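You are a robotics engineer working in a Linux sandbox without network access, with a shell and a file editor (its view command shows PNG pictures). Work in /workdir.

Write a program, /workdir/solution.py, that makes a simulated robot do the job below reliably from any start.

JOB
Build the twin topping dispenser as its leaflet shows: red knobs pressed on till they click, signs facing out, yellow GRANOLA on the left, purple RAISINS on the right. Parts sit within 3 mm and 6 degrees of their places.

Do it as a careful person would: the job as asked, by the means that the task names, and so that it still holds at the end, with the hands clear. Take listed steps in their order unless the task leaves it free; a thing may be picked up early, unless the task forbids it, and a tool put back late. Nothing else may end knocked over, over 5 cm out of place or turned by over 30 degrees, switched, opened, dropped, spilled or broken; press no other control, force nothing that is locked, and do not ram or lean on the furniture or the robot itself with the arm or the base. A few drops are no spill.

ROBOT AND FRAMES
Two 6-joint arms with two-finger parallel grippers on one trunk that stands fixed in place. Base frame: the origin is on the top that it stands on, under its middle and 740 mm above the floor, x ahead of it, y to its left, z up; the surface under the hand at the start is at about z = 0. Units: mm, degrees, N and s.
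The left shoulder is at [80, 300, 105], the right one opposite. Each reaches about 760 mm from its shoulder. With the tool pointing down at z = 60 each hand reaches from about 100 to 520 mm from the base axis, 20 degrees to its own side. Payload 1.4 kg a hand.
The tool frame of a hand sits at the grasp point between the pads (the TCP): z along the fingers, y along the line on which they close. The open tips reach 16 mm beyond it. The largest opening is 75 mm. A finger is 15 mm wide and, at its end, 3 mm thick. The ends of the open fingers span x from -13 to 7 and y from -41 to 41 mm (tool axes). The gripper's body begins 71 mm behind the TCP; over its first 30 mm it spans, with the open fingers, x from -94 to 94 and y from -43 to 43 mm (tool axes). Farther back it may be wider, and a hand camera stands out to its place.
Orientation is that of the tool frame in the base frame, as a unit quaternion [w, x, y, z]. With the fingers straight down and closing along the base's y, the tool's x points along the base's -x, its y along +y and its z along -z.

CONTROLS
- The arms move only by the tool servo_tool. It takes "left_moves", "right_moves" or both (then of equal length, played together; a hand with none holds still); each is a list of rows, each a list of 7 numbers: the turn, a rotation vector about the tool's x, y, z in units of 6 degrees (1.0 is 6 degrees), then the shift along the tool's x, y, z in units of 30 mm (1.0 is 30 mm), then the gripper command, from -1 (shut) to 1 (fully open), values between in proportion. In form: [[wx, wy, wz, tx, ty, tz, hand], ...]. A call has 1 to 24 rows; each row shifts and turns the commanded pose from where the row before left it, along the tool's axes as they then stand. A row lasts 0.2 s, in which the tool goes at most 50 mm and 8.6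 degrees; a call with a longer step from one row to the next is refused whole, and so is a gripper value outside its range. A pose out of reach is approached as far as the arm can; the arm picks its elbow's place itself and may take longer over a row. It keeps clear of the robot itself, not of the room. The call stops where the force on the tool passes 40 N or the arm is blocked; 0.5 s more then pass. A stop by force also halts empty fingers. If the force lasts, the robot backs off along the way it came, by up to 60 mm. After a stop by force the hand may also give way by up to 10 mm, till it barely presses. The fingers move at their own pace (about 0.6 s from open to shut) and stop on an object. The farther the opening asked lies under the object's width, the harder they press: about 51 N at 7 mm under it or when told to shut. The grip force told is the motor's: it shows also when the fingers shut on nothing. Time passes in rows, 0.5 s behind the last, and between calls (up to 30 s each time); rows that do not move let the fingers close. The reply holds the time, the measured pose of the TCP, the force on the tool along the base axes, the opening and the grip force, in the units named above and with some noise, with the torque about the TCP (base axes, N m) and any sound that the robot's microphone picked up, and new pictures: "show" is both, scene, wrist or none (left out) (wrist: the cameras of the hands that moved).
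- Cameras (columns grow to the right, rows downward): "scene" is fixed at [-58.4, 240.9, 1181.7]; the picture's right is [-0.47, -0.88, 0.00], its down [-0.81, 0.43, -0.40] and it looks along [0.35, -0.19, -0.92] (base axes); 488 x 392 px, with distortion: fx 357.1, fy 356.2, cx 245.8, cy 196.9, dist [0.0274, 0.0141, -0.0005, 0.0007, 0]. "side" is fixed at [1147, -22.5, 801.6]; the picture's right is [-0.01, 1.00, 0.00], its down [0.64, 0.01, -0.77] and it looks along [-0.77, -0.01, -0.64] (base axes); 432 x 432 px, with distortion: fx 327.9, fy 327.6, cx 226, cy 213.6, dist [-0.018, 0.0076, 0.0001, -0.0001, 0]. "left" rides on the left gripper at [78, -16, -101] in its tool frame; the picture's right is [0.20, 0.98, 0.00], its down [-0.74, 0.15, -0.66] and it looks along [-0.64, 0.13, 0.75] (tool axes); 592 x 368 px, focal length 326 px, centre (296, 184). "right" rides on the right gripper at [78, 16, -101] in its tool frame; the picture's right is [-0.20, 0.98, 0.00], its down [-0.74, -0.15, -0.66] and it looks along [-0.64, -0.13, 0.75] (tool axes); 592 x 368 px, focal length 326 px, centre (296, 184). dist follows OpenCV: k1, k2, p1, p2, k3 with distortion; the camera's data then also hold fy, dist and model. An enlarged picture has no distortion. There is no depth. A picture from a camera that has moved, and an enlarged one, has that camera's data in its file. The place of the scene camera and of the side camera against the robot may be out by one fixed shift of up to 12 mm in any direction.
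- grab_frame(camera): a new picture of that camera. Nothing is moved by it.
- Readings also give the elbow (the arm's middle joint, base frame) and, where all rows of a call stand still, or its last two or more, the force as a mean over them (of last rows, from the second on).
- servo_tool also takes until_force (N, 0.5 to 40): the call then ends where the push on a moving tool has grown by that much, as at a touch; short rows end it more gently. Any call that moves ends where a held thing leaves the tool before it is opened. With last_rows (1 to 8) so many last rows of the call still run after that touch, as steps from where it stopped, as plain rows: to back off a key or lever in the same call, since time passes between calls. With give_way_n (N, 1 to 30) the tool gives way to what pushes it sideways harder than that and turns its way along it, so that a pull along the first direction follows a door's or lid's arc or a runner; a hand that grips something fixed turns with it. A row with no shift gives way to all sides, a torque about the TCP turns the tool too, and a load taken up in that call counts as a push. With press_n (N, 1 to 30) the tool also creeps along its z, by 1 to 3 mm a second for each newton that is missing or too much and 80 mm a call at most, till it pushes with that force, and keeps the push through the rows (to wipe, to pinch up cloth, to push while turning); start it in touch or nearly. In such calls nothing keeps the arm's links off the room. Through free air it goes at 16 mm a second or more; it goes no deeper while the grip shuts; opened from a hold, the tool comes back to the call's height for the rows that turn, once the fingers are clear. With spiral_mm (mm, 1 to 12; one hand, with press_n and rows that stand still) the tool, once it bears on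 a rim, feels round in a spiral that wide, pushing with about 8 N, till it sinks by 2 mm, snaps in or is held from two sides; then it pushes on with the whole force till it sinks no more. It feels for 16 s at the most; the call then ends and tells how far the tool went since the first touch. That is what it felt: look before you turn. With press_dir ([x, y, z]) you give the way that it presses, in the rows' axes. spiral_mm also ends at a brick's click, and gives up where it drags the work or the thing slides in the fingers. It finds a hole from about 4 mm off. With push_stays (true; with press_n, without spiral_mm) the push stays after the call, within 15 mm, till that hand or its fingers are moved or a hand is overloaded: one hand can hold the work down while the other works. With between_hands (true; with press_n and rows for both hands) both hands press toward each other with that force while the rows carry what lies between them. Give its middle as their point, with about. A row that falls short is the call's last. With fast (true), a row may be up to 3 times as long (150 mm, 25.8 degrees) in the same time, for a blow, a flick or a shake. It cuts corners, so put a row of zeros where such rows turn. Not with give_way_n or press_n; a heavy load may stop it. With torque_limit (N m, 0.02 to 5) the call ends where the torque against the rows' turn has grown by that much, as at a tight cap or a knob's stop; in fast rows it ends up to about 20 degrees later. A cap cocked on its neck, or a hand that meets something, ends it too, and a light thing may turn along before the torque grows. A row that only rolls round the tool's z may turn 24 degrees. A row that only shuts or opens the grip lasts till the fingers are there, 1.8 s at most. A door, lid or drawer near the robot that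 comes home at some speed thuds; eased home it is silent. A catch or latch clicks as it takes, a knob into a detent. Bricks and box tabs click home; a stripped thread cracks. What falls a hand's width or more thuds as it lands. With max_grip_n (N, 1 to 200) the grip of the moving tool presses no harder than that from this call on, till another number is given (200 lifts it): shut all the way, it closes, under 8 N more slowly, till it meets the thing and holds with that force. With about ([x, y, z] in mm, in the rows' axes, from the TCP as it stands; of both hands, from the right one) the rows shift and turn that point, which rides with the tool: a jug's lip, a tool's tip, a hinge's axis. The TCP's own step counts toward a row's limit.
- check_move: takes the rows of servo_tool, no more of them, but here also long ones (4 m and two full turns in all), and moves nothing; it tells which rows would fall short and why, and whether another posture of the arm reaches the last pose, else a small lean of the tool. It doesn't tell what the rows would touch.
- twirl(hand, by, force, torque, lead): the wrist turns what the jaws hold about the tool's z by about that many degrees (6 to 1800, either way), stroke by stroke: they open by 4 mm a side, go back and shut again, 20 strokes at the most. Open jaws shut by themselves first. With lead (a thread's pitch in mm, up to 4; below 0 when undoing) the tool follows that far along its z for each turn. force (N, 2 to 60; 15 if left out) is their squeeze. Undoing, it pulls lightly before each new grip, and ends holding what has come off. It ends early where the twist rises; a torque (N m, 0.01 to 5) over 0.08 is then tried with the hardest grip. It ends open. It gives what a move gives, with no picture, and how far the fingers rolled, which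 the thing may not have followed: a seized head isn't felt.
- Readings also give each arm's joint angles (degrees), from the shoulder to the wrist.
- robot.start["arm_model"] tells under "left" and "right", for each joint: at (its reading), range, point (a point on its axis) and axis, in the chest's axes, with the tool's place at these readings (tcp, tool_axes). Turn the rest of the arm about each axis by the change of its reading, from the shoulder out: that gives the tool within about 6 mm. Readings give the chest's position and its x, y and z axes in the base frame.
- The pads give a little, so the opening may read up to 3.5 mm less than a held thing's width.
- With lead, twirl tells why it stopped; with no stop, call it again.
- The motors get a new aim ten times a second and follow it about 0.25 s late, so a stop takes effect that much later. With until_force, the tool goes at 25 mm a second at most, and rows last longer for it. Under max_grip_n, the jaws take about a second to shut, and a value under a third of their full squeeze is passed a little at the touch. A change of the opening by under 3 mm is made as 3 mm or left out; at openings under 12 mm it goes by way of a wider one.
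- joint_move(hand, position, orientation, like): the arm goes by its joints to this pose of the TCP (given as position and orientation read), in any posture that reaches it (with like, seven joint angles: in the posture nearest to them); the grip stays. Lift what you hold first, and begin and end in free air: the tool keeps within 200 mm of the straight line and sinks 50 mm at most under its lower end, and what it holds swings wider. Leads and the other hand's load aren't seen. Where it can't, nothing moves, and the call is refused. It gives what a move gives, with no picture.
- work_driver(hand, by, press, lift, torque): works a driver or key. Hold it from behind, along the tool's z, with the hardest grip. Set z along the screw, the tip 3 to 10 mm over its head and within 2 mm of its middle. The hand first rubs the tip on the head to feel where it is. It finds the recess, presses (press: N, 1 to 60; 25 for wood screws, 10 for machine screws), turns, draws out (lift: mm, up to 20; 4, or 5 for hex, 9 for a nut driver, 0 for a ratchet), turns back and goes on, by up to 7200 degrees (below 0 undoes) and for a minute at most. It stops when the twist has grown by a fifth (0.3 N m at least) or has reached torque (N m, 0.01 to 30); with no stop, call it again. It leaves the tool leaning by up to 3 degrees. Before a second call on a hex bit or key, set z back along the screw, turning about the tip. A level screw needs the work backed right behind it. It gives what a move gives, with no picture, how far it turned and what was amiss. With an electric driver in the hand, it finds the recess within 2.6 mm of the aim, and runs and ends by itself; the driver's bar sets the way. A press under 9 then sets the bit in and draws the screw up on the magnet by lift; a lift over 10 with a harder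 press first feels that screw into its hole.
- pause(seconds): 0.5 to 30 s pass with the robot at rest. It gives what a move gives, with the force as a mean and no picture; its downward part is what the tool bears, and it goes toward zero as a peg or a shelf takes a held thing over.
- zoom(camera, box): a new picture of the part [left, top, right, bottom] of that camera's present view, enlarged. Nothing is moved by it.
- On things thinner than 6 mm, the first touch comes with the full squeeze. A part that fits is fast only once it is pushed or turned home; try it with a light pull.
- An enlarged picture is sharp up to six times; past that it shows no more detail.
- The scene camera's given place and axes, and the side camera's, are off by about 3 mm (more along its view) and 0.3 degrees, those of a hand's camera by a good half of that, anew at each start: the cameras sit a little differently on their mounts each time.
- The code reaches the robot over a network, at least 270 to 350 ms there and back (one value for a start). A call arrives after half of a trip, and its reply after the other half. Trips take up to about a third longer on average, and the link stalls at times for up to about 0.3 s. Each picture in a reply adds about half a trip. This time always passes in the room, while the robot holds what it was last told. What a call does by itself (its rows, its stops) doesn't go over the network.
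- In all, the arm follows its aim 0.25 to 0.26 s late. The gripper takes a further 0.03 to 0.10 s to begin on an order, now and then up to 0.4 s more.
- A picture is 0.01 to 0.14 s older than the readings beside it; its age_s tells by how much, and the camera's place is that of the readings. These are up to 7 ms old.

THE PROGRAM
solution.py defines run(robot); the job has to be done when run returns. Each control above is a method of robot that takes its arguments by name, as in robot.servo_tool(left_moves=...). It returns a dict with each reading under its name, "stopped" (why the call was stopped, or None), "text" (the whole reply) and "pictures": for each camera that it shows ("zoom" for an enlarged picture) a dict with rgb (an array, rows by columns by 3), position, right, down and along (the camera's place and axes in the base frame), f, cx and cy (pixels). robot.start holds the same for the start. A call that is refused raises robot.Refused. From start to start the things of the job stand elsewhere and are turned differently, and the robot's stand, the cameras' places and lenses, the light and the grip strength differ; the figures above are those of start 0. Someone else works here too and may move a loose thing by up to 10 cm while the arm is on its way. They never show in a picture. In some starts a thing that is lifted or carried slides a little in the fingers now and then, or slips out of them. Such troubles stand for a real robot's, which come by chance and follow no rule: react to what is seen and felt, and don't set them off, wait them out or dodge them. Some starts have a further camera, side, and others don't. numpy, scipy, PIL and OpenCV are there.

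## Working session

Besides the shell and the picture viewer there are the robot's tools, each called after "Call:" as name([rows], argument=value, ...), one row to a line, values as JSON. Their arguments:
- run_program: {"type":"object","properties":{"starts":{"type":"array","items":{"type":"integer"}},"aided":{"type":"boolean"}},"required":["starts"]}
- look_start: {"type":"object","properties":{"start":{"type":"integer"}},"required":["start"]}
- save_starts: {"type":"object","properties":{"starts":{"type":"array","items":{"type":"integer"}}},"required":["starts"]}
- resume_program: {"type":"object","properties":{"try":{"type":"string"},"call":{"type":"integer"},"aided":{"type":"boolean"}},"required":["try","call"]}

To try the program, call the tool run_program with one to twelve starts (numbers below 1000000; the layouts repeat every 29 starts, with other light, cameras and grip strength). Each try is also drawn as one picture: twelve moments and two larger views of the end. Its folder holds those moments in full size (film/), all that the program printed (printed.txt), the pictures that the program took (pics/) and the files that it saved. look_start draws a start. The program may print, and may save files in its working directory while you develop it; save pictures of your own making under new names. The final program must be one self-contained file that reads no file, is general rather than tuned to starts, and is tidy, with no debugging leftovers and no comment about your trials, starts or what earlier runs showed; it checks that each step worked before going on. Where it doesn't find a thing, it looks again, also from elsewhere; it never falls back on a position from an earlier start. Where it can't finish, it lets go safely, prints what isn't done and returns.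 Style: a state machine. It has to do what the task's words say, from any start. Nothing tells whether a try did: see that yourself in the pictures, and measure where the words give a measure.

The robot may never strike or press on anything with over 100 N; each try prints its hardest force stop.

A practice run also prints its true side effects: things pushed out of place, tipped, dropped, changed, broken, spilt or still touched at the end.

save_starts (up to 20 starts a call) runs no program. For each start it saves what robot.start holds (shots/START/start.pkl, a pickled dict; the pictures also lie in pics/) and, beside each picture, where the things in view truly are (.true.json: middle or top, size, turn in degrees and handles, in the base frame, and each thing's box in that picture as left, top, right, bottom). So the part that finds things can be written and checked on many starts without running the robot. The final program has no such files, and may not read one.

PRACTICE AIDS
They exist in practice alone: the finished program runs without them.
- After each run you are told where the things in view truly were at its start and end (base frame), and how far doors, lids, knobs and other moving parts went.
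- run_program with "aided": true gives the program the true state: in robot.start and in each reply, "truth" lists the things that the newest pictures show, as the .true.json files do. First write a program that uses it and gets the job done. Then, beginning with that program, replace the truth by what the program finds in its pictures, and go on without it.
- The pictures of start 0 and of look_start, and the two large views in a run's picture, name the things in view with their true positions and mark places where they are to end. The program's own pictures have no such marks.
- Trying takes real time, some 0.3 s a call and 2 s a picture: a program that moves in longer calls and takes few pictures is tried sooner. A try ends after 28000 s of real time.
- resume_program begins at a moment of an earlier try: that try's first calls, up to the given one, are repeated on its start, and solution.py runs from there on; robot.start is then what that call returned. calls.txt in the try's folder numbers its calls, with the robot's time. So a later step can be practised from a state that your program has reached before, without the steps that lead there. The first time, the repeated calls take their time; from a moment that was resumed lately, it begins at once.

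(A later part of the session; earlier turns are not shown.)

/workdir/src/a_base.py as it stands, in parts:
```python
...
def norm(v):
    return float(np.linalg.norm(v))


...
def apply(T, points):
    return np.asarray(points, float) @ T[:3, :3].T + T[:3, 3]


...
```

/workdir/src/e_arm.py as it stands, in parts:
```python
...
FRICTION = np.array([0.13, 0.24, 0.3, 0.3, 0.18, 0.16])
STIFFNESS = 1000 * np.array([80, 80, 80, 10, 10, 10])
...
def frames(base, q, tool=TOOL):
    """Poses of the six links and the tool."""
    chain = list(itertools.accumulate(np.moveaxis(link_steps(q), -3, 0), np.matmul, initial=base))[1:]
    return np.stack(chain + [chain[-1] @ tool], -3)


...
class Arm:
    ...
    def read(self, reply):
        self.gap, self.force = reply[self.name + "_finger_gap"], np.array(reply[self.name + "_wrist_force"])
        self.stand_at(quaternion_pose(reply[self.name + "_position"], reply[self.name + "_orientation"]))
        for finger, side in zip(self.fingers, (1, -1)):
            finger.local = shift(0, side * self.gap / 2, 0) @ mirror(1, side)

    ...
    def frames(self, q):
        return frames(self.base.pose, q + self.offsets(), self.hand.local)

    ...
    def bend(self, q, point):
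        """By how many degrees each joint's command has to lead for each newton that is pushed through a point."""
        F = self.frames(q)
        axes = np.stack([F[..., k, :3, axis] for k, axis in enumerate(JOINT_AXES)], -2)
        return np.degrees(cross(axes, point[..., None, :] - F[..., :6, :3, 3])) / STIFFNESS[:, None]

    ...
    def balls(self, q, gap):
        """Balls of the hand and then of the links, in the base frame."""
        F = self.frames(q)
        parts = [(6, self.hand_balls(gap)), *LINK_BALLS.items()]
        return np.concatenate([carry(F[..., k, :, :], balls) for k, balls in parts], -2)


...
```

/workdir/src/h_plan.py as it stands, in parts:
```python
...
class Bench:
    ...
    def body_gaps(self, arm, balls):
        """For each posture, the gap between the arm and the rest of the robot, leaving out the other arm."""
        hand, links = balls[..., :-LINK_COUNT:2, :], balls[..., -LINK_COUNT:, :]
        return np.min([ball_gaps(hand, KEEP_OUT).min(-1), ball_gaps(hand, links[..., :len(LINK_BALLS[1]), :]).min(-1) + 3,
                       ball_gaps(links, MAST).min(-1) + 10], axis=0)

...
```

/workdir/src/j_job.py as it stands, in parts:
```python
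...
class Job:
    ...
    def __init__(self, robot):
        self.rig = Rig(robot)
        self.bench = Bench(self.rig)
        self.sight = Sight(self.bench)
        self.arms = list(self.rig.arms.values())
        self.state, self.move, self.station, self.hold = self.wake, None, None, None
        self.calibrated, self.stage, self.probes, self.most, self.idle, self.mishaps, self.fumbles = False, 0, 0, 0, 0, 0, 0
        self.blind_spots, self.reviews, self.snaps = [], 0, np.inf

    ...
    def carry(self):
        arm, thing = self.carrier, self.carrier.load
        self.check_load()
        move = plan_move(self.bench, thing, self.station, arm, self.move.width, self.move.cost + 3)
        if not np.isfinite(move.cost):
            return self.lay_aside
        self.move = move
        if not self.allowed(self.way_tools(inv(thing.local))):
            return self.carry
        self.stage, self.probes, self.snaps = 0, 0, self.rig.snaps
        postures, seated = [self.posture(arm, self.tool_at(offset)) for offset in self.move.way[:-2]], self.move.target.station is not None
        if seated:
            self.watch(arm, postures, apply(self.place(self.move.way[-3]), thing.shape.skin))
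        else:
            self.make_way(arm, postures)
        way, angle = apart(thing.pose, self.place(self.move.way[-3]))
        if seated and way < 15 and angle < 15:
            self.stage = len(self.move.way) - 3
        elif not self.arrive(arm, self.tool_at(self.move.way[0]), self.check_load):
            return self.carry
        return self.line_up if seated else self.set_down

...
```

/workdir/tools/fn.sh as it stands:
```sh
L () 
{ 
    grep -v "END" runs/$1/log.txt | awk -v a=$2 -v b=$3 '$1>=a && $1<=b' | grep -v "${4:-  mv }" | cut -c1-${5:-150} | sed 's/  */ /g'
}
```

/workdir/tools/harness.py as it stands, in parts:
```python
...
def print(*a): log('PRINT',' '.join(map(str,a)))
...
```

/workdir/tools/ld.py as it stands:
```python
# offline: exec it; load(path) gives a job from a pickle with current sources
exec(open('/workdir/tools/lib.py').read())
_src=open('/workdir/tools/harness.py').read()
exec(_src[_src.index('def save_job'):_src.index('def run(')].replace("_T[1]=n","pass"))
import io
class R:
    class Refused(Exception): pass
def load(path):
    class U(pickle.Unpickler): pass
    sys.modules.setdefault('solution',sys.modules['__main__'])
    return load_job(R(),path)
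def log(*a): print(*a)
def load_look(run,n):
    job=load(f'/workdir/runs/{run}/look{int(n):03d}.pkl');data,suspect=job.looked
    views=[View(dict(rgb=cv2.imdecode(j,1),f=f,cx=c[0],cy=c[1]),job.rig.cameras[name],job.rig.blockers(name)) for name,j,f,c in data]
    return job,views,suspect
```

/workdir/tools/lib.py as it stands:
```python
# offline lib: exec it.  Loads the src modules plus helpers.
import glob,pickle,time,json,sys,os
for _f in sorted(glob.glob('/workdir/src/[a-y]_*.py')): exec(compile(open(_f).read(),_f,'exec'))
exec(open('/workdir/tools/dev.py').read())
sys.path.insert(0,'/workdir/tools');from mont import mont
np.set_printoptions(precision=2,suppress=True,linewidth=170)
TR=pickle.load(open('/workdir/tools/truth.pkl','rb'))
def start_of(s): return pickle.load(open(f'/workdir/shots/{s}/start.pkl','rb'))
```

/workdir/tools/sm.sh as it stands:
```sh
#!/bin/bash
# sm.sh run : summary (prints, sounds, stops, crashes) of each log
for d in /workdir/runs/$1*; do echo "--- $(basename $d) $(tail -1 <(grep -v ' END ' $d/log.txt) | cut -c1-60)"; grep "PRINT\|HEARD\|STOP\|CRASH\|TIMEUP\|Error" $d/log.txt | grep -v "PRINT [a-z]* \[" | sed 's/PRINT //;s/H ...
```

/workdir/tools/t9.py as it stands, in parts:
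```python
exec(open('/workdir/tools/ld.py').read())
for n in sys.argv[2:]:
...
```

```bash
cd /workdir; . tools/fn.sh; L 028_start5 1395 1460 xxx 150 | head -40; python - <<'E'
import pickle,numpy as np
np.set_printoptions(precision=1,suppress=True,linewidth=200)
M=pickle.load(open('/workdir/runs/028_start5/moves.pkl','rb'))
for m in M[-75:-48]: print(m[0][0],m[1],m[11],'from',m[2],'goal',m[3],'q',m[4],'trim',m[7])
E
```

```text
1395.2 c910 mv l n4 lag [-0.8 0.1 0.2 1.1 -4.4 1.9] F [0.9 1.3 1.0] gap 20.7
1396.2 c911 mv l n1 lag [-0.3 0.1 0.0 -0.5 -1.6 1.2] F [-0.6 0.5 -0.5] gap 20.7
1397.2 c912 mv l n1 lag [-0.1 -0.3 -0.0 0.4 -0.6 -0.2] F [ 0.0 -0.3 -1.6] gap 20.7
1398.3 c913 mv l n1 lag [-0.2 -0.2 -0.2 -0.3 -0.6 -0.1] F [ 0.2 0.5 -0.2] gap 2.3
1399.9 c914 mv l n4 lag [ 0.1 -1.0 -0.2 1.7 0.9 1.9] F [ 0.5 -0.7 -2.5] gap 2.3
1399.9 c914 == carry hopper left st 1 cost 3.7 w 2 [ 0.0 0.0 38.0] [0.0 0.0 0.0] cpu 120
1399.9 c915 look133 le 0.2s d [ 0.1 0.2 0.0 -0.2 0.1 0.4] *774/0.45 sta 162/0.57 rac 27/0.35 cov 81/0.32
1409.1 c918 mv r n32 lag [-0.0 0.4 0.2 -1.9 0.2 -2.3] F [-0.7 -1.7 -0.5] gap 0.0
1412.6 c919 mv l n13 lag [-1.1 -1.7 -0.0 -1.3 -0.6 14.4] F [-1.5 2.2 -2.9] gap 2.3
1412.6 c919 PRINT carry: the left arm is held back
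1412.6 c919 == recover hopper left st 1 cost 0.8 w 2 [ 0.0 0.0 38.0] [0.0 0.0 0.0] cpu 120
1413.6 c920 mv l n1 lag [-2.3 -1.7 -0.4 0.1 -5.4 18.2] F [ 2.3 -2.3 1.1] gap 2.3
1415.5 c921 mv l n5 lag [-2.8 -2.3 -0.6 0.2 -7.7 21.0] F [ 3.2 -3.5 2.5] gap 2.3
1415.5 c921 == survey cpu 120
1420.8 c922 mv l n22 lag [ 1.1 -2.0 -0.6 0.8 0.5 14.1] F [ 1.2 -0.4 -0.2] gap 2.3
1420.8 c922 PRINT survey: the left arm is held back
1420.8 c922 == recover hopper left st 1 cost 0.8 w 2 [ 0.0 0.0 38.0] [0.0 0.0 0.0] cpu 120
1421.8 c923 mv l n1 lag [ 1.1 -1.3 -0.4 0.1 0.3 10.8] F [-0.2 0.9 0.1] gap 2.3
1423.6 c924 mv l n5 lag [ 0.6 -1.8 -0.3 -1.3 0.3 9.6] F [-0.4 -0.2 -2.6] gap 2.3
1423.6 c924 == survey cpu 120
1424.9 c925 mv l n1 lag [ 0.7 -1.5 -0.2 -1.9 1.5 9.8] F [ 1.2 -0.4 1.1] gap 2.3
1433.0 c927 mv r n32 lag [ 0.3 -0.1 -0.3 -3.6 -5.8 -2.0] F [-0.5 -2.5 2.3] gap 0.0
1433.0 c938 == carry hopper left st 1 cost 0.8 w 2 [ 0.0 0.0 38.0] [0.0 0.0 0.0] cpu 121
1433.0 c939 look134 le 0.1s d [-0.0 -0.2 0.1 0.3 -0.1 0.0] *775/0.46 
1448.4 c942 mv r n32 lag [-0.1 0.2 0.4 -1.4 -1.4 -1.0] F [ 0.8 -0.4 0.3] gap 0.0
1453.9 c943 mv l n23 lag [-2.7 -2.3 -0.3 -0.4 -6.8 20.4] F [-3.6 4.3 -7.4] gap 2.3
1453.9 c943 PRINT carry: the left arm is held back
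1453.9 c943 == recover hopper left st 1 cost 0.8 w 2 [ 0.0 0.0 38.0] [0.0 0.0 0.0] cpu 121
1455.1 c944 mv l n1 lag [-2.6 -2.2 -0.0 2.4 -4.5 20.6] F [-1.3 2.0 -3.4] gap 2.3
1456.8 c945 mv l n4 lag [-2.8 -2.2 -0.7 -1.7 -5.8 22.6] F [-0.2 1.0 -2.2] gap 2.3
1456.8 c945 == survey cpu 121
l 1 approach from [ -7.6  19.3  79.5  37.8  16.7 -20.5] goal [ -7.8  19.3  77.8  39.5  16.4 -20.4] q [ -7.7  19.5  78.3  39.3  16.3 -20.3] trim [-0.1 -0.  -0.2 -0.4 -1.3  4.2]
l 6 approach from [ -7.9  19.5  78.2  39.3  16.4 -20.3] goal [ -7.8  22.8  86.2  33.8  16.4 -20.4] q [ -7.9  22.6  86.9  33.6  16.4 -20.4] trim [-0.1 -0.  -0.2 -0.4 -1.3  4.2]
l 1 approach from [ -7.9  22.6  86.9  33.6  16.4 -20.4] goal [ -7.8  22.8  86.2  33.8  16.4 -20.4] q [ -8.   22.8  86.2  34.3  16.6 -20.4] trim [-0.1 -0.2 -0.2  0.8 -1.4  5.6]
l 3 grasp from [ -8.   22.7  86.2  34.3  16.5 -20.4] goal [ -7.6  23.8  87.   31.7  15.8 -19.9] q [ -7.7  23.8  87.   32.   16.3 -20. ] trim [-0.1 -0.2 -0.2  0.8 -1.4  5.6]
l 4 grasp from [ -7.7  23.8  87.   32.   16.3 -20. ] goal [ -7.2  25.5  88.   28.9  15.5 -19.6] q [ -7.3  25.3  88.2  29.   15.8 -19.7] trim [-0.1 -0.2 -0.2  0.8 -1.4  5.6]
l 1 grasp from [ -7.3  25.3  88.2  29.   15.8 -19.7] goal [ -7.2  25.5  88.   28.9  15.5 -19.6] q [ -7.3  25.5  87.7  29.1  15.6 -19.8] trim [-0.2 -0.2 -0.3  1.5 -1.2  5.3]
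l 1 grasp from [ -7.3  25.5  87.7  29.1  15.6 -19.8] goal [ -7.2  25.5  88.   28.9  15.5 -19.6] q [ -7.3  25.5  88.3  28.7  15.7 -19.8] trim [-0.1 -0.1 -0.3  1.1 -0.7  4.5]
l 1 grasp from [ -7.3  25.5  88.3  28.7  15.7 -19.8] goal [ -7.2  25.5  88.   28.9  15.5 -19.6] q [ -7.1  25.6  87.9  29.2  15.3 -19.2] trim [-0.1 -0.1 -0.3  1.1 -0.7  4.5]
l 4 grasp from [ -7.1  25.6  87.9  29.2  15.3 -19.2] goal [ -7.2  25.   84.3  33.2  15.6 -19.7] q [ -7.3  25.6  84.8  33.9  15.4 -19.8] trim [-0.1 -0.1 -0.3  1.1 -0.7  4.5]
r 34 carry from [-136.2   13.7   30.6   12.7    0.9    1. ] goal [-18.  -13.4 128.3  73.3  60.3   1.7] q [-17.6 -13.4 128.7  72.1  60.4   2.3] trim [ 0.1 -0.3  0.4  3.9 -0.6  0.8]
l 16 carry from [ -7.2  25.6  84.7  34.   15.3 -19.8] goal [-48.6  17.5  59.4  60.5 -19.   16.9] q [-48.3  17.4  60.5  61.6 -19.3  16.9] trim [-0.1 -0.1 -0.3  1.1 -0.7  4.5]
l 1 carry from [-48.3  17.4  60.5  61.6 -19.3  16.9] goal [-48.6  17.5  59.4  60.5 -19.   16.9] q [-48.6  17.9  59.4  60.7 -19.3  16.8] trim [-0.9 -1.  -0.4  2.5 -3.7  9.1]
l 8 carry from [-48.6  18.   59.2  60.9 -19.2  16.8] goal [-55.3  20.   57.6  67.6 -24.6  22.9] q [-55.3  21.2  56.4  69.  -24.5  23.3] trim [-0.9 -1.  -0.4  2.5 -3.7  9.1]
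l 2 line_up from [-55.3  21.2  56.4  69.  -24.5  23.3] goal [-55.4  19.4  58.7  66.6 -24.4  22.8] q [-55.3  20.6  58.2  67.  -24.2  22.7] trim [-0.9 -1.  -0.4  2.5 -3.7  9.1]
l 1 line_up from [-55.3  20.6  58.2  67.  -24.2  22.7] goal [-55.4  19.4  58.7  66.6 -24.4  22.8] q [-55.4  20.2  58.2  67.  -24.4  22.8] trim [-1.5 -1.3 -0.5  1.2 -2.9 12.7]
l 26 survey from [-55.5  20.2  58.2  67.  -24.3  22.7] goal [ 60. -15.  68.  55.   0.   0.] q [ 59.5 -12.4  63.2  60.4  -0.3  -1.6] trim [-1.5 -1.3 -0.5  1.2 -2.9 12.7]
r 34 survey from [-17.5 -13.4 128.8  72.1  60.4   2.3] goal [-135.   12.   35.   10.    0.    0.] q [-135.4   14.2   29.4   13.4    0.3    0.3] trim [ 0.1 -0.3  0.4  3.9 -0.6  0.8]
r 31 carry from [-135.4   14.2   29.4   13.4    0.3    0.3] goal [ -9.1 -38.5 118.8  70.4  42.3  16.1] q [ -8.7 -38.6 119.   69.8  42.2  16.5] trim [ 0.1 -0.3  0.4  3.9 -0.6  0.8]
l 23 carry from [ 59.4 -12.4  63.1  60.4  -0.   -1.7] goal [-48.8  14.8  58.1  62.7 -23.   21.5] q [-48.6  15.4  57.   64.  -23.4  21.4] trim [-1.5 -1.3 -0.5  1.2 -2.9 12.7]
l 7 carry from [-48.7  15.5  56.8  64.2 -23.3  21.4] goal [-55.4  19.5  58.6  66.7 -24.4  22.8] q [-55.4  19.6  58.2  67.7 -24.6  23.1] trim [-1.5 -1.3 -0.5  1.2 -2.9 12.7]
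l 1 line_up from [-55.4  19.6  58.2  67.7 -24.6  23.1] goal [-55.3  19.2  59.1  66.3 -24.7  22.8] q [-55.2  19.7  58.7  66.8 -24.6  22.7] trim [-1.5 -1.3 -0.5  1.2 -2.9 12.7]
l 26 survey from [-55.3  19.8  58.4  67.  -24.6  22.7] goal [ 60. -15.  68.  55.   0.   0.] q [ 59.6 -11.9  61.9  61.2  -0.2  -1.6] trim [-1.5 -1.3 -0.5  1.2 -2.9 12.7]
r 31 survey from [ -8.5 -38.7 119.   69.7  41.9  16.8] goal [-135.   12.   35.   10.    0.    0.] q [-135.5   13.5   31.1   12.4    0.5    0.6] trim [ 0.1 -0.3  0.4  3.9 -0.6  0.8]
r 34 carry from [-135.5   13.5   31.1   12.4    0.5    0.6] goal [-19.2 -28.3 138.1  65.7  61.   21.9] q [-19.3 -28.  138.2  65.1  61.2  21.9] trim [ 0.1 -0.3  0.4  3.9 -0.6  0.8]
l 23 carry from [ 59.7 -12.   62.   61.   -0.1  -1.7] goal [-48.8  14.8  58.2  62.7 -23.1  21.6] q [-48.8  14.9  58.   63.2 -23.3  21.2] trim [-1.5 -1.3 -0.5  1.2 -2.9 12.7]
l 7 carry from [-48.9  14.8  58.1  63.2 -23.2  21.1] goal [-55.3  19.4  58.7  66.7 -24.5  22.9] q [-55.7  20.1  57.8  67.7 -24.5  22.8] trim [-1.5 -1.3 -0.5  1.2 -2.9 12.7]
l 1 line_up from [-55.7  20.1  57.8  67.7 -24.5  22.8] goal [-55.2  19.1  59.3  66.2 -24.9  22.8] q [-55.3  20.1  57.8  67.2 -24.9  23.1] trim [-1.5 -1.3 -0.5  1.2 -2.9 12.7]
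```

View /workdir/runs/028_start5/film.png

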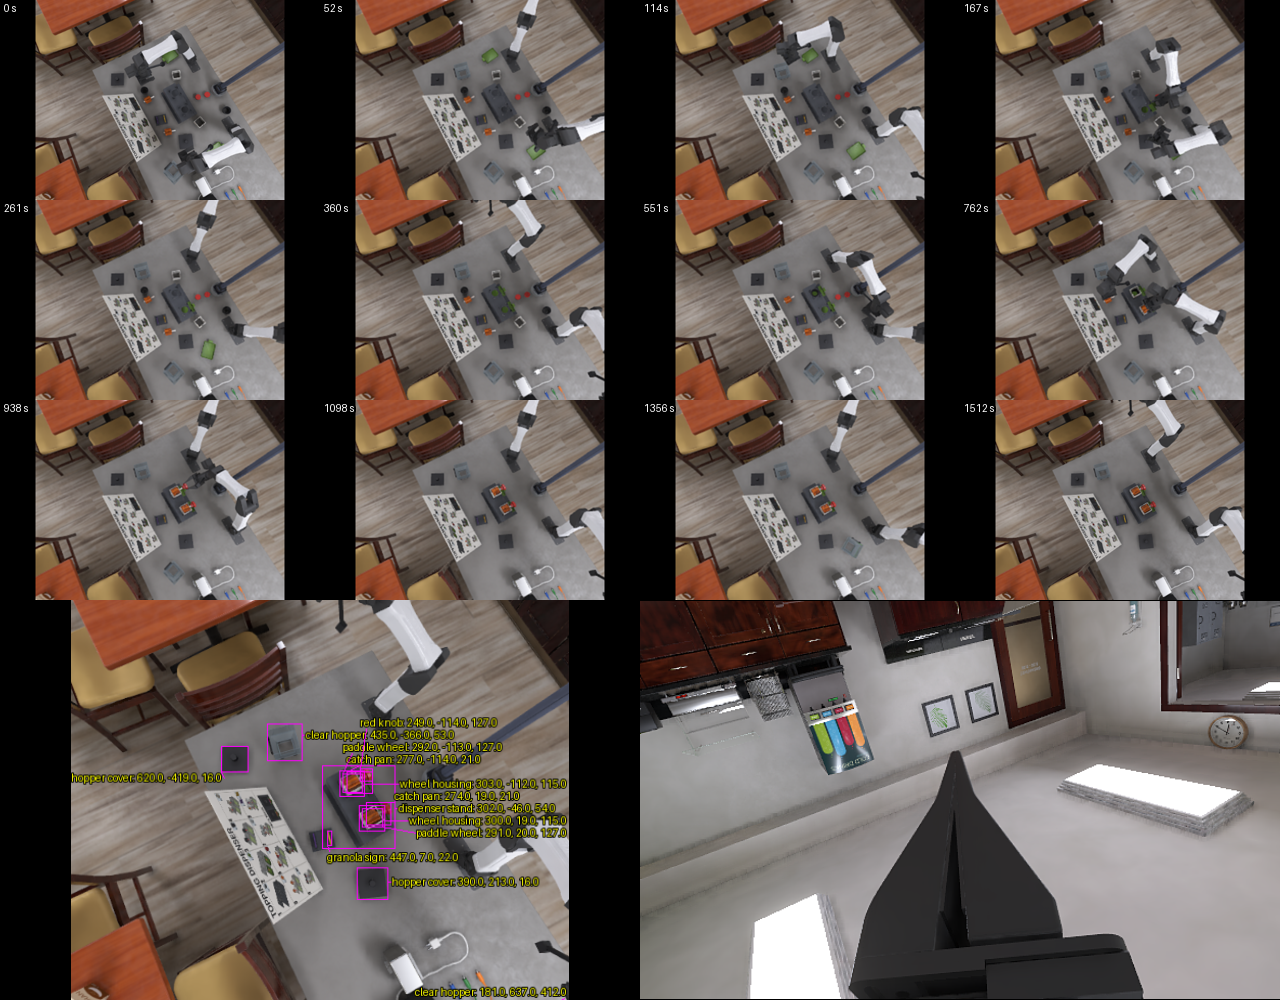

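```bash
cd /workdir; cat > tools/w1.py <<'E'
exec(open('/workdir/tools/ld.py').read())
for d in sorted(glob.glob('/workdir/runs/%s*'%sys.argv[1])):
    M=pickle.load(open(d+'/moves.pkl','rb'));kinds=[];k=None
    for l in open(d+'/log.txt'):
        w=l.split()
        if len(w)>5 and w[2]=='==' and w[4]!='cpu': k=w[4]
        if len(w)>3 and w[2]=='mv': kinds.append(k)
    job=load(sorted(glob.glob(d+'/job*.pkl'))[0]);out=[]
    for h,arm in job.rig.arms.items():
        rows=[(m,k) for m,k in zip(M,kinds) if m[0]==h and m[11] in('approach','carry','line_up','calibrate','survey','set_down') and not np.isnan(m[5]).any()]
        names=sorted({k for m,k in rows if m[10]});A=[];b=[]
        for m,k in rows:
            q=m[4];F=arm.frames(q);e=m[5]-q-FRICTION*m[6]
            bz=lambda p:arm.bend(q,p)[:,2]
            r=np.zeros((6,len(names)+8));r[:,-6:]=np.eye(6)
            r[:,-8]=bz(apply(F[6],(-44,0,-90)));r[:,-7]=bz(F[3][:3,3])*(np.arange(6)<3)
            if m[10]: r[:,names.index(k)]=bz(apply(F[6],(0,0,30)))
            A.append(r);b.append(e)
        A=np.array(A);b=np.array(b);W=np.array([1,1,1,.5,.5,.3])
        x=np.linalg.lstsq((A*W[:,None]).reshape(-1,A.shape[2]),(b*W).ravel(),rcond=None)[0]
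        print(d[-7:],h[0],len(rows),dict(zip([n[:3] for n in names],x.round(1).tolist())),'hand %.2f fore %.2f'%tuple(x[-8:-6]),x[-6:].round(1),'res',(b-A@x).std(0).round(2),'raw',b.std(0).round(2))
E
python tools/w1.py 028
```

```text
_start0 l 93 {'chu': 0.6, 'hou': 0.3, 'pan': 0.3, 'whe': 0.6} hand -0.35 fore 0.67 [ 0.   0.2 -0.2 -0.1 -0.1 -0. ] res [0.25 0.32 0.56 0.49 0.28 0.22] raw [0.25 0.31 0.58 0.5  0.27 0.22]
_start0 r 128 {'hou': 1.1, 'kno': 0.5, 'pan': 0.8, 'whe': 1.1} hand 0.39 fore -0.86 [-0.1  0.  -0.6  0.3  0.2 -0.3] res [0.23 0.31 0.41 0.53 0.37 0.43] raw [0.24 0.31 0.41 0.63 0.37 0.47]
start10 l 81 {'hou': 0.6, 'kno': 0.3, 'pan': 1.4} hand -0.61 fore -2.55 [ 0.1 -0.4 -0.7 -0.1  0.1  0. ] res [0.41 0.47 0.71 0.56 0.48 0.39] raw [0.41 0.47 0.72 0.64 0.55 0.39]
start10 r 144 {'chu': 0.4, 'hop': 1.3, 'hou': -0.3, 'kno': 0.3, 'pan': 0.3, 'whe': 0.1} hand -0.44 fore -0.16 [ 0.2 -0.1 -0.4  0.  -0.1  0.1] res [0.47 0.4  0.62 0.44 0.4  0.41] raw [0.47 0.39 0.68 0.67 0.38 0.41]
_start3 l 323 {'hop': 0.6, 'hou': 0.5, 'kno': 0.2, 'pan': 0.6, 'whe': 0.5} hand 0.20 fore -2.35 [-0.2 -0.  -1.1  0.6  0.2 -0.2] res [0.19 0.29 0.36 0.35 0.23 0.24] raw [0.19 0.29 0.38 0.35 0.35 0.24]
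_start3 r 92 {'chu': 0.6, 'kno': 0.7, 'pan': 0.6} hand -0.63 fore -1.10 [ 0.1 -0.2 -1.1  0.3 -0.   0.1] res [0.23 0.39 0.71 0.51 0.23 0.23] raw [0.23 0.41 0.72 0.53 0.2  0.23]
_start5 l 127 {'hop': 1.5, 'hou': 0.4, 'kno': 0.4, 'pan': -0.0, 'whe': 0.2} hand -0.65 fore 0.05 [-0.   0.1 -0.8  0.1 -0.   0. ] res [0.37 0.46 0.9  0.63 0.52 0.33] raw [0.37 0.43 1.   0.64 0.49 0.33]
_start5 r 88 {'chu': 0.4, 'hou': 0.9, 'pan': 0.6, 'whe': 1.2} hand 0.28 fore 3.84 [-0.   0.9  0.5  0.2  0.  -0.4] res [0.53 0.64 1.04 0.6  0.43 0.43] raw [0.54 0.62 1.12 0.6  0.43 0.43]
_start6 l 96 {'chu': 3.3, 'pan': 1.9} hand 0.01 fore -5.41 [-0.4 -0.3 -0.   0.2  0.8 -0. ] res [0.64 1.56 1.47 1.6  1.79 0.45] raw [0.64 1.7  1.42 1.58 1.79 0.46]
_start6 r 52 {'chu': 0.2, 'hou': 0.4, 'pan': 0.8} hand -0.25 fore 1.32 [ 0.1  0.2  0.2 -0.2 -0.1  0.1] res [0.31 0.4  0.54 0.32 0.21 0.29] raw [0.31 0.39 0.57 0.34 0.23 0.3 ]
_start7 l 58 {'pan': 0.4} hand 0.03 fore 1.90 [ 0.1  0.3  0.6 -0.2 -0.   0.1] res [0.27 0.27 0.53 0.48 0.24 0.31] raw [0.27 0.33 0.51 0.5  0.24 0.31]
_start7 r 32 {'chu': 0.3, 'pan': 0.6} hand 0.02 fore 1.28 [ 0.1  0.2  0.3 -0.1 -0.1  0. ] res [0.24 0.3  0.43 0.28 0.26 0.3 ] raw [0.24 0.27 0.46 0.32 0.27 0.3 ]
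```

```bash
cd /workdir; cat > tools/w2.py <<'E'
exec(open('/workdir/tools/ld.py').read())
for d in sorted(glob.glob('/workdir/runs/%s*'%sys.argv[1])):
    M=pickle.load(open(d+'/moves.pkl','rb'))
    job=load(sorted(glob.glob(d+'/job*.pkl'))[0]);out=[]
    for h,arm in job.rig.arms.items():
        rows=[m for m in M if m[0]==h and m[11] in('approach','carry','line_up','calibrate','survey','set_down','grasp') and not np.isnan(m[5]).any() and not m[10] and abs(m[8][3:]).max()<14]
        e=np.array([m[5]-m[4] for m in rows]);H=np.array([m[6] for m in rows]);q=np.array([m[4] for m in rows]);dq=np.array([m[4]-m[2] for m in rows]);n=np.array([m[1] for m in rows])
        F=arm.frames(q);g=arm.bend(q,apply(F[:,6],np.zeros(3)) if 0 else F[:,6,:3,3]-90*F[:,6,:3,2]-44*F[:,6,:3,0])[...,2]
        s=''
        for j in range(6):
            big=np.abs(dq[:,j])>1.5
            A=np.c_[np.sign(dq[big,j]),np.ones(big.sum()),g[big,j]];x=np.linalg.lstsq(A,e[big,j],rcond=1e-3)[0]
            s+=' | %.2f %5.2f %5.2f r%.2f'%(*x,(e[big,j]-A@x).std())
        print(d[-7:],h[0],s)
E
python tools/w2.py 028
```

```text
_start0 l  | 0.00 -0.07 -0.00 r0.23 | 0.07 -0.17 -2.07 r0.40 | 0.00  0.37  2.41 r0.61 | 0.12  0.01  0.23 r0.36 | 0.06  0.00  0.45 r0.28 | 0.04 -0.12  0.00 r0.24
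_start0 r  | 0.19 -0.08 -62.37 r0.22 | 0.05 -0.27 -2.25 r0.33 | 0.31 -0.49  0.82 r0.38 | 0.05  0.22 -0.15 r0.39 | 0.31  0.03 -0.42 r0.28 | 0.08  0.04  0.00 r0.30
start10 l  | 0.17  0.13 -69.60 r0.45 | 0.16 -1.05 -6.85 r0.46 | 0.65 -0.13  1.48 r0.73 | 0.27 -0.01 -0.57 r0.62 | 0.02  0.05  0.17 r0.45 | -0.05  0.06 -0.00 r0.44
start10 r  | 0.28  0.12 18.82 r0.41 | 0.11 -0.27 -1.05 r0.43 | 0.12 -0.15 -1.31 r0.55 | 0.29 -0.06 -0.31 r0.51 | 0.19  0.03 -0.11 r0.28 | 0.25  0.13 -0.00 r0.47
_start3 l  | 0.15 -0.11 -0.00 r0.30 | 0.11 -0.46 -2.91 r0.29 | 0.41 -0.51 -0.12 r0.47 | 0.13  0.38  0.00 r0.36 | 0.15  0.14  0.10 r0.31 | 0.18 -0.12 -28.77 r0.23
_start3 r  | 0.15  0.02 -22.22 r0.30 | 0.19 -0.09 -1.65 r0.50 | 0.55 -0.98 -0.78 r0.86 | 0.22  0.09 -0.84 r0.64 | 0.08 -0.07  0.61 r0.24 | 0.18  0.15 15.75 r0.25
_start5 l  | 0.24 -0.05 76.63 r0.42 | 0.12 -0.10 -1.42 r0.50 | 0.21  0.14  2.21 r0.84 | 0.28 -0.03 -0.49 r0.58 | 0.21 -0.05  0.14 r0.41 | 0.20 -0.13  7.66 r0.53
_start5 r  | 0.09  0.14 102.53 r0.54 | -0.25  0.24 -0.14 r0.66 | -0.28  0.74  2.88 r1.17 | 0.21  0.23  0.80 r0.69 | 0.29 -0.03  0.34 r0.56 | 0.14 -0.47  0.00 r0.53
_start6 l  | 0.10 -0.23 115.70 r0.26 | 0.11 -0.29 -1.55 r0.82 | -0.44  4.55 19.47 r1.31 | 0.29  0.11  1.03 r0.72 | 0.14  0.30 -0.26 r0.37 | 0.14  0.03 -3.62 r0.21
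_start6 r  | 0.32  0.03 93.86 r0.30 | 0.01 -0.46 -3.10 r0.59 | -0.10  1.76  7.44 r0.73 | 0.10 -0.12  0.34 r0.40 | 0.19  0.00  0.43 r0.08 | 0.32  0.29 -28.11 r0.29
_start7 l  | -0.09  0.05 21.22 r0.45 | 0.08  0.38  1.53 r0.34 | 0.30 -2.01 -10.79 r0.88 | 0.08 -0.21 -0.02 r0.60 | 0.09  0.06  0.69 r0.30 | 0.17  0.38 -0.00 r0.48
_start7 r  | 0.25  0.01 -0.00 r0.24 | 0.00 -0.43 -2.39 r0.29 | -0.01  2.18  9.61 r0.44 | 0.27  0.22  0.43 r0.31 | 0.16 -0.15  0.41 r0.34 | 0.13 -0.03 -0.00 r0.40
```

```bash
cd /workdir; cat > tools/w3.py <<'E'
exec(open('/workdir/tools/ld.py').read())
R_={}
for d in sorted(glob.glob('/workdir/runs/%s*'%sys.argv[1])):
    M=pickle.load(open(d+'/moves.pkl','rb'))
    job=load(sorted(glob.glob(d+'/job*.pkl'))[0]);out=[]
    for h,arm in job.rig.arms.items():
        rows=[m for m in M if m[0]==h and m[11] in('approach','carry','line_up','calibrate','survey','set_down','grasp') and not np.isnan(m[5]).any() and abs(m[8][3:]).max()<14]
        avg=np.zeros(6);n=0;prev=np.zeros(6)
        for m in rows:
            q=m[4];F=arm.frames(q);J=arm.bend(q,F[6][:3,3])*STIFFNESS[:,None]*np.radians(1)**2
            ld=arm.bend(q,apply(F[6],(0,0,30)))[:,2]*.5*m[10]
            e=m[5]-q-FRICTION*m[6]-ld
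            if m[1]>5:
                for k,p in dict(now=m[5]-m[3]-FRICTION*m[6]-ld,none=0*e,avg=avg,prev=prev,half=(avg+prev)/2).items(): R_.setdefault(k,[]).append(norm((e-p)@J))
            n+=1;avg+=(e-avg)*max(1/(n+2),.08);prev=e
print({k:(np.sqrt(np.mean(np.square(v))).round(1),np.percentile(v,95).round(1)) for k,v in R_.items()})
E
python tools/w3.py 028
```

```text
{'now': (np.float64(3.9), np.float64(7.7)), 'none': (np.float64(4.1), np.float64(8.0)), 'avg': (np.float64(3.5), np.float64(6.5)), 'prev': (np.float64(5.2), np.float64(10.2)), 'half': (np.float64(4.0), np.float64(7.3))}
```

```bash
cd /workdir; . tools/fn.sh; bash tools/sm.sh 028_start7 16; t=$(grep "grasp: the move stopped" runs/028_start7/log.txt | head -1 | awk '{print $1}'); L 028_start7 $(python -c "print($t-30)") $(python -c "print($t+32)") xxx 170 | head -30; cat > /tmp/a.py <<'E'
exec(open('/workdir/tools/ld.py').read())
for s in (7,5):
  M=pickle.load(open('/workdir/runs/028_start%d/moves.pkl'%s,'rb'))
  fs=sorted(glob.glob('runs/028_start%d/job*.pkl'%s),key=lambda f:int(re.sub(r'\D','',f.split('/')[-1]) or 99999))
  job=load(fs[-1])
  for k,m in enumerate(M):
    if m[11]=='recover' and M[k-1][11]!='recover':
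        for m in M[k-2:k+2]:
            arm=job.rig.arms[m[0]];print(s,m[0][0],m[1],m[11],'goal',m[3].round(1),'q',m[4].round(1),'aim',m[5].round(1),arm.frames(m[4])[6][:3,3].round(),job.bench.body_gaps(arm,arm.balls(m[4][None],75.)))
        print()
        if s==5 or k>150: break
E
python /tmp/a.py | head -24; grep -n "out of reach" -r runs/028_start7/printed.txt | head -2; ls runs/028_start7/pics | head -3
```

```text
--- 028_start7  742.2 c603    mv r n17 lag [-0.3  0.7  0.2 -2.0  0.5  2.4] 
 252 withdraw: the pan doesn't go in| 317 pan 0: [ 0.2 -0.3 1. -1.3 -6.6 1.1]| 354 pan 0: [ 0.4 -0. 0.3 -0.9 -0.4 0.9]| 435 pan 1: [ 0.3 0.1 1.3 -1.8 0. 0.8]| 494 chute 1: [-0. 0.1 -0. 1.1 -0.1 -0.4]| 519 grasp: the move stopped: out of reach| 521 recover: the move stopped: out of reach| 523 recover: the move stopped: out of reach| 525 recover: the move stopped: out of reach| 527 recover: the move stopped: out of reach| 544 choose: the robot's own body is in the way| 544 choose: the robot's own body is in the way| 544 choose: the robot's own body is in the way| 544 choose: the robot's own body is in the way| 544 choose: the robot's own body is in the way| 544 choose: the robot's own body is in the way|
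 489.9 c320 mv r n1 lag [ 0.2 -0.1 0.1 -0.5 1.3 1.0] F [ 0.3 -0.4 -1.2] gap 55.2
 490.9 c321 mv r n1 lag [ 0.3 0.0 -0.0 0.8 0.5 0.3] F [ 0.6 -0.7 -1.1] gap 55.2
 490.9 c321 == release chute right st 1 cost 1.5 w 57 [ 0.0 0.0 62.0] [ 0.0 0.0 16.0] cpu 37
 492.4 c322 mv r n1 lag [-0.2 0.2 0.1 -1.2 -0.5 -1.5] F [-0.3 -0.5 -0.5] gap 66.0
 494.4 c323 mv r n5 lag [-0.3 0.3 -0.0 -0.8 -0.8 -1.0] F [3.5 1.8 2.3] gap 66.0
 494.4 c323 == inspect chute right st 1 cost 1.5 w 57 [ 0.0 0.0 62.0] [ 0.0 0.0 16.0] cpu 37
 494.4 c326 look58 ri+le+si 0.4s d [ 0.0 0.1 -0.1 1.1 -0.4 -0.4] *185/0.62 sta 1290/0.58 pan 119/0.36 kno 27/0.14
 494.4 c326 PRINT chute 1: [-0. 0.1 -0. 1.1 -0.1 -0.4]
 494.4 c326 == choose cpu 37
 494.4 c328 == choose cpu 37
 494.4 c330 == approach chute left st 0 cost 2.2 w 57 [ 0.0 0.0 62.0] [ 0.0 0.0 16.0] cpu 38
 502.5 c331 mv r n19 lag [ 0.3 0.6 -0.1 -0.3 -0.9 -2.1] F [ 0.8 -1.3 0.8] gap 66.0
 506.9 c332 mv r n17 lag [ 0.1 -0.1 0.1 -3.4 0.3 -3.3] F [-1.0 -1.8 2.6] gap 66.0
 510.8 c333 mv l n15 lag [ 0.3 0.2 -0.1 -2.4 1.0 -2.8] F [ 0.4 -1.3 0.2] gap 75.0
 511.8 c334 mv l n1 lag [-0.0 -0.2 -0.2 -0.0 0.3 1.8] F [-0.2 -1.0 1.1] gap 75.0
 511.8 c335 look59 le 0.1s d [-0.0 0.0 0.3 -0.0 -0.2 -0.0] *33/0.73 
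 514.6 c336 mv l n7 lag [ 0.2 0.1 0.3 1.5 -1.0 -1.4] F [ 1.4 -2.0 1.1] gap 75.0
 515.6 c337 mv l n1 lag [-0.2 0.1 -0.2 -0.6 0.1 0.5] F [ 0.7 1.7 -0.7] gap 75.0
 515.6 c338 look60 le 0.1s d [-0.0 0.0 -0.7 0.2 0.2 -0.0] *120/0.58 
 515.6 c338 == grasp chute left st 0 cost 2.2 w 57 [ 0.0 0.0 62.0] [ 0.0 0.0 16.0] cpu 38
 517.8 c339 mv l n4 lag [ 0.0 0.1 -0.3 -0.4 0.6 -3.8] F [-0.4 -2.0 1.9] gap 75.0
 519.0 c340 PRINT grasp: the move stopped: out of reach
 519.0 c340 == recover chute left st 0 cost 2.2 w 57 [ 0.0 0.0 62.0] [ 0.0 0.0 16.0] cpu 38
 520.1 c341 mv l n1 lag [ 0.0 0.0 0.0 0.0 -0.0 -0.0] F [ 0.3 -2.1 1.6] gap 75.0
 521.1 c342 PRINT recover: the move stopped: out of reach
 521.1 c342 == recover chute left st 0 cost 2.2 w 57 [ 0.0 0.0 62.0] [ 0.0 0.0 16.0] cpu 38
 522.1 c343 mv l n1 lag [ 0.1 0.0 -0.0 0.7 0.0 -0.4] F [ 0.7 -0.3 1.5] gap 75.0
 523.3 c344 PRINT recover: the move stopped: out of reach
 523.3 c344 == recover chute left st 0 cost 2.2 w 57 [ 0.0 0.0 62.0] [ 0.0 0.0 16.0] cpu 38
 524.4 c345 mv l n1 lag [ 0.0 0.0 0.0 -0.2 0.0 -0.0] F [-0.5 -0.9 2.7] gap 75.0
7 l 1 insert goal [-80.   11.2 112.8  50.8  28.  -83.9] q [-80.2  10.9 112.6  51.4  28.3 -84. ] aim [-79.9  11.3 113.3  50.1  27.9 -83.9] [164. -10.  34.] [7.32]
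7 l 3 withdraw goal [-79.6  10.4 111.5  52.6  27.9 -83.3] q [-79.7  10.8 111.3  52.7  27.8 -83.7] aim [-79.5  10.1 111.4  52.5  27.8 -83.4] [165. -11.  40.] [10.09]
7 l 1 recover goal [-79.7  10.8 111.3  52.7  27.8 -83.7] q [-79.8  10.8 111.   53.1  27.8 -83.8] aim [-79.6  10.6 111.   53.   27.6 -83.5] [165. -12.  41.] [9.81]
7 l 5 recover goal [-79.3   9.8 112.2  52.1  27.8 -82.6] q [-79.4  10.1 111.9  52.4  27.6 -82.6] aim [-79.4   9.5 111.9  52.4  27.7 -82.4] [166.  -9.  41.] [8.51]

7 l 1 approach goal [-92.5  41.7  59.2  68.3 -25.5  72.3] q [-92.5  41.9  58.9  68.4 -25.5  72.1] aim [-92.3  41.5  60.   67.8 -25.7  71.9] [  15. -173.   66.] [14.74]
7 l 4 grasp goal [-92.5  41.   63.1  64.7 -26.1  72.5] q [-92.5  41.1  62.2  65.5 -26.   72.2] aim [-92.3  40.4  64.5  63.7 -26.3  72.4] [  14. -172.   58.] [13.12]
7 l 1 recover goal [-92.7  40.9  63.2  64.5 -26.3  72.2] q [-92.7  40.9  63.2  64.5 -26.3  72.2] aim [-92.7  40.9  63.2  64.5 -26.3  72.2] [  11. -172.   55.] [12.73]
7 l 1 recover goal [-92.6  41.1  62.9  64.7 -26.4  72.4] q [-92.7  41.   63.   64.6 -26.3  72.2] aim [-92.6  41.1  62.9  64.7 -26.4  72.4] [  11. -172.   55.] [12.46]

5 r 7 approach goal [ 88.4  18.4  98.7  29.9  16.2 -25.1] q [ 88.4  18.6  98.3  30.3  15.8 -25.2] aim [ 88.4  18.7  99.   30.2  16.2 -25.1] [ 31. 145.  64.] [31.71]
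5 r 3 grasp goal [ 89.   19.6  99.3  27.5  15.9 -24.2] q [ 89.   19.8  98.9  28.1  15.6 -24.6] aim [ 89.   19.9  99.6  27.2  15.6 -24.2] [ 27. 150.  54.] [21.34]
5 r 1 recover goal [ 89.2  20.8  99.9  25.8  15.6 -24.3] q [ 89.2  20.8  99.9  25.8  15.7 -24.3] aim [ 89.2  20.8  99.9  25.8  15.6 -24.3] [ 26. 152.  45.] [12.67]
5 r 4 recover goal [ 88.5  18.7  98.9  29.3  16.1 -24.9] q [ 88.7  19.2  99.1  28.8  15.8 -24.3] aim [ 88.4  18.4  98.6  29.6  16.3 -25. ] [ 29. 146.  57.] [25.11]

000_left.json
000_left.png
000_right.json
```

View /workdir/shots/7/pics/000_scene.png

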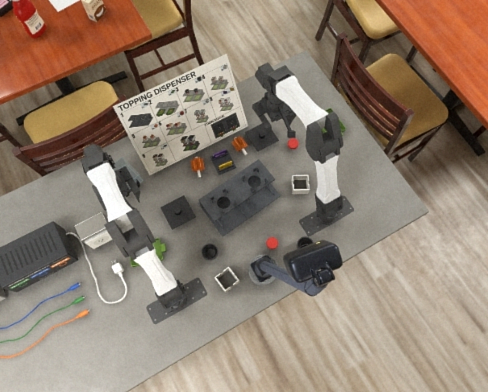

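```bash
cd /workdir; . tools/fn.sh; bash tools/sm.sh 028_start3 14; t=$(grep "fingers met" runs/028_start3/log.txt | head -1 | awk '{print $1}'); L 028_start3 $(python -c "print($t-10)") $(python -c "print($t+1)") xxx 150 | head -30; echo; L 028_start3 100 520 "  mv \|look\|miss" 110 | grep -v "line_up\|recover\|survey\|choose cpu" | head -44
```

```text
--- 028_start3 2076.7 c1542 TIMEUP
 154 pan 0: [ 0.4 -0.4 -0.5 -0.2 -0.6 1.1]| 229 grasp: the fingers met something| 266 grasp: the fingers met something| 355 pan 1: [ -0. -1.7 -1.7 2.4 -10. -6.6]| 385 grasp: the fingers met something| 402 choose: no hand can bring the pan to its place| 402 choose: no hand can bring the pan to its place| 402 choose: no hand can bring the pan to its place| 402 choose: no hand can bring the pan to its place| 565 pan 1: [ -0.5 -0.3 -0. 0.8 -17. -0.1]| 585 pan 1: [ 0.6 -1.5 0.7 0.5 0.2 -0.6]| 631 chute 1: [-0.2 -0.2 -0. 0.7 0.2 -0.2]| 675 chute 0: [-0.1 -0.1 -0. 0.4 0.4 -0.4]| 727 housing 1: [ 0. -0.1 -0. 0.6 0.1 -0.3]|
 222.1 c111 mv r n16 lag [-0.1 -0.4 0.3 2.5 2.6 1.6] F [3.0 1.4 1.3] gap 45.1
 223.1 c112 mv r n1 lag [-0.0 -0.0 0.1 -0.3 -0.7 0.1] F [-1.1 -0.5 -1.0] gap 45.1
 223.1 c113 look17 ri 0.1s d [ 0.0 -0.0 0.1 0.0 -0.2 0.0] *82/0.52 
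 225.8 c114 mv r n6 lag [ 0.1 -0.1 -0.1 0.4 -0.8 -0.6] F [ 0.8 -0.5 1.5] gap 45.1
 225.8 c115 look18 ri 0.1s d [0.0 0.0 0.3 0.0 0.1 0.0] *106/0.48 
 225.8 c115 == grasp pan right st 1 cost 10.1 w 27 [120.0 -25.0 40.0] [ 0.0 -17.0 2.5] cpu 26
 227.9 c116 mv r n3 lag [-0.1 0.3 -0.2 -0.8 -0.6 -0.1] F [1.0 1.3 1.9] gap 45.1
 229.5 c117 mv r n4 lag [-0.1 0.1 -0.2 -0.5 -0.8 -6.3] F [-0.3 0.0 7.1] gap 45.1
 229.5 c117 PRINT grasp: the fingers met something
 229.5 c117 == recover pan right st 1 cost 10.1 w 27 [120.0 -25.0 40.0] [ 0.0 -17.0 2.5] cpu 26
 230.5 c118 mv r n1 lag [ 0.0 0.0 0.0 0.3 0.2 -0.6] F [0.2 1.0 2.3] gap 45.1

 102.4 c37 == grasp pan left st 0 cost 0.8 w 27 [ 0.0 -87.0 18.0] [0.0 2.0 0.5] cpu 14
 109.5 c41 == carry pan left st 0 cost 0.8 w 27 [ 0.0 -87.0 18.0] [0.0 2.0 0.5] cpu 14
 142.2 c66 == insert pan left st 0 cost 0.6 w 27 [ 0.0 -87.0 18.0] [0.0 2.0 0.5] cpu 16
 151.6 c72 == release pan left st 0 cost 0.6 w 27 [ 0.0 -87.0 18.0] [0.0 2.0 0.5] cpu 16
 154.7 c74 == inspect pan left st 0 cost 0.6 w 27 [ 0.0 -87.0 18.0] [0.0 2.0 0.5] cpu 16
 154.7 c77 PRINT pan 0: [ 0.4 -0.4 -0.5 -0.2 -0.6 1.1]
 154.7 c79 == approach pan left st 1 relay cost 16.8 w 2 [ 0.0 0.0 20.0] [0.0 0.0 0.0] cpu 22
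 172.1 c85 == grasp pan left st 1 relay cost 16.8 w 2 [ 0.0 0.0 20.0] [0.0 0.0 0.0] cpu 22
 181.2 c91 == carry pan left st 1 relay cost 16.8 w 2 [ 0.0 0.0 20.0] [0.0 0.0 0.0] cpu 22
 199.1 c98 == set_down pan left st 1 relay cost 15.5 w 2 [ 0.0 0.0 20.0] [0.0 0.0 0.0] cpu 24
 201.2 c101 CHANGE [-0.9 -2.4 0.1 0.6 -0.5 -1.2]
 201.2 c101 CHANGE [-0.9 -2.4 0.1 0.6 -0.5 -1.2]
 207.7 c108 == approach pan right st 1 cost 10.1 w 27 [120.0 -25.0 40.0] [ 0.0 -17.0 2.5] cpu 26
 225.8 c115 == grasp pan right st 1 cost 10.1 w 27 [120.0 -25.0 40.0] [ 0.0 -17.0 2.5] cpu 26
 229.5 c117 PRINT grasp: the fingers met something
 246.1 c128 == approach pan right st 1 cost 10.2 w 27 [120.0 -25.0 40.0] [ 0.0 -17.0 2.5] cpu 27
 263.1 c134 == grasp pan right st 1 cost 10.2 w 27 [120.0 -25.0 40.0] [ 0.0 -17.0 2.5] cpu 28
 266.7 c136 PRINT grasp: the fingers met something
 278.8 c146 == approach pan right st 1 cost 10.3 w 27 [120.0 -25.0 40.0] [ 0.0 -17.0 2.5] cpu 29
 295.8 c152 == grasp pan right st 1 cost 10.3 w 27 [120.0 -25.0 40.0] [ 0.0 -17.0 2.5] cpu 29
 305.0 c158 == carry pan right st 1 cost 10.3 w 27 [120.0 -25.0 40.0] [ 0.0 -17.0 2.5] cpu 29
 331.8 c169 CHANGE [-0.2 -0.9 0.5 -0.2 -2.8 -3.6]
 340.2 c174 CHANGE [-1.8 0.5 0.7 -1.0 -1.5 -2.9]
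 343.9 c177 == insert pan right st 1 cost 5.5 w 27 [120.0 -25.0 40.0] [0.0 2.0 0.5] cpu 31
 351.6 c182 == release pan right st 1 cost 5.5 w 27 [120.0 -25.0 40.0] [0.0 2.0 0.5] cpu 31
 355.0 c184 == inspect pan right st 1 cost 5.5 w 27 [120.0 -25.0 40.0] [0.0 2.0 0.5] cpu 31
 355.0 c185 CHANGE [ 0.7 -1.7 -2.9 1.3 -7.7 -8.1]
 355.0 c186 PRINT pan 1: [ -0. -1.7 -1.7 2.4 -10. -6.6]
 355.0 c188 == approach pan right st 1 relay cost 20.3 w 2 [ 0.0 0.0 20.0] [0.0 0.0 0.0] cpu 33
 377.1 c194 CHANGE [ 0.0 -1.6 -0.8 0.3 1.9 0.1]
 377.1 c194 CHANGE [ 0.0 -1.6 -0.8 0.3 1.9 0.1]
 381.1 c197 CHANGE [ 0.8 0.6 1.6 -0.0 -3.6 -2.0]
 381.1 c197 CHANGE [ 0.8 0.6 1.6 -0.0 -3.6 -2.0]
 381.1 c197 == grasp pan right st 1 relay cost 20.3 w 2 [ 0.0 0.0 20.0] [0.0 0.0 0.0] cpu 34
 385.1 c199 PRINT grasp: the fingers met something
 402.6 c208 PRINT choose: no hand can bring the pan to its place
 402.6 c212 PRINT choose: no hand can bring the pan to its place
 402.6 c216 PRINT choose: no hand can bring the pan to its place
 402.6 c220 PRINT choose: no hand can bring the pan to its place
 402.6 c226 == approach pan right st 1 relay cost 21.3 w 2 [ 0.0 0.0 20.0] [0.0 0.0 0.0] cpu 39
 439.9 c232 CHANGE [-1.2 1.8 -1.3 0.0 1.4 0.2]
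 439.9 c232 CHANGE [-1.2 1.8 -1.3 0.0 1.4 0.2]
 443.8 c235 == grasp pan right st 1 relay cost 21.3 w 2 [ 0.0 0.0 20.0] [0.0 0.0 0.0] cpu 40
 454.0 c241 == carry pan right st 1 relay cost 21.3 w 2 [ 0.0 0.0 20.0] [0.0 0.0 0.0] cpu 40
```

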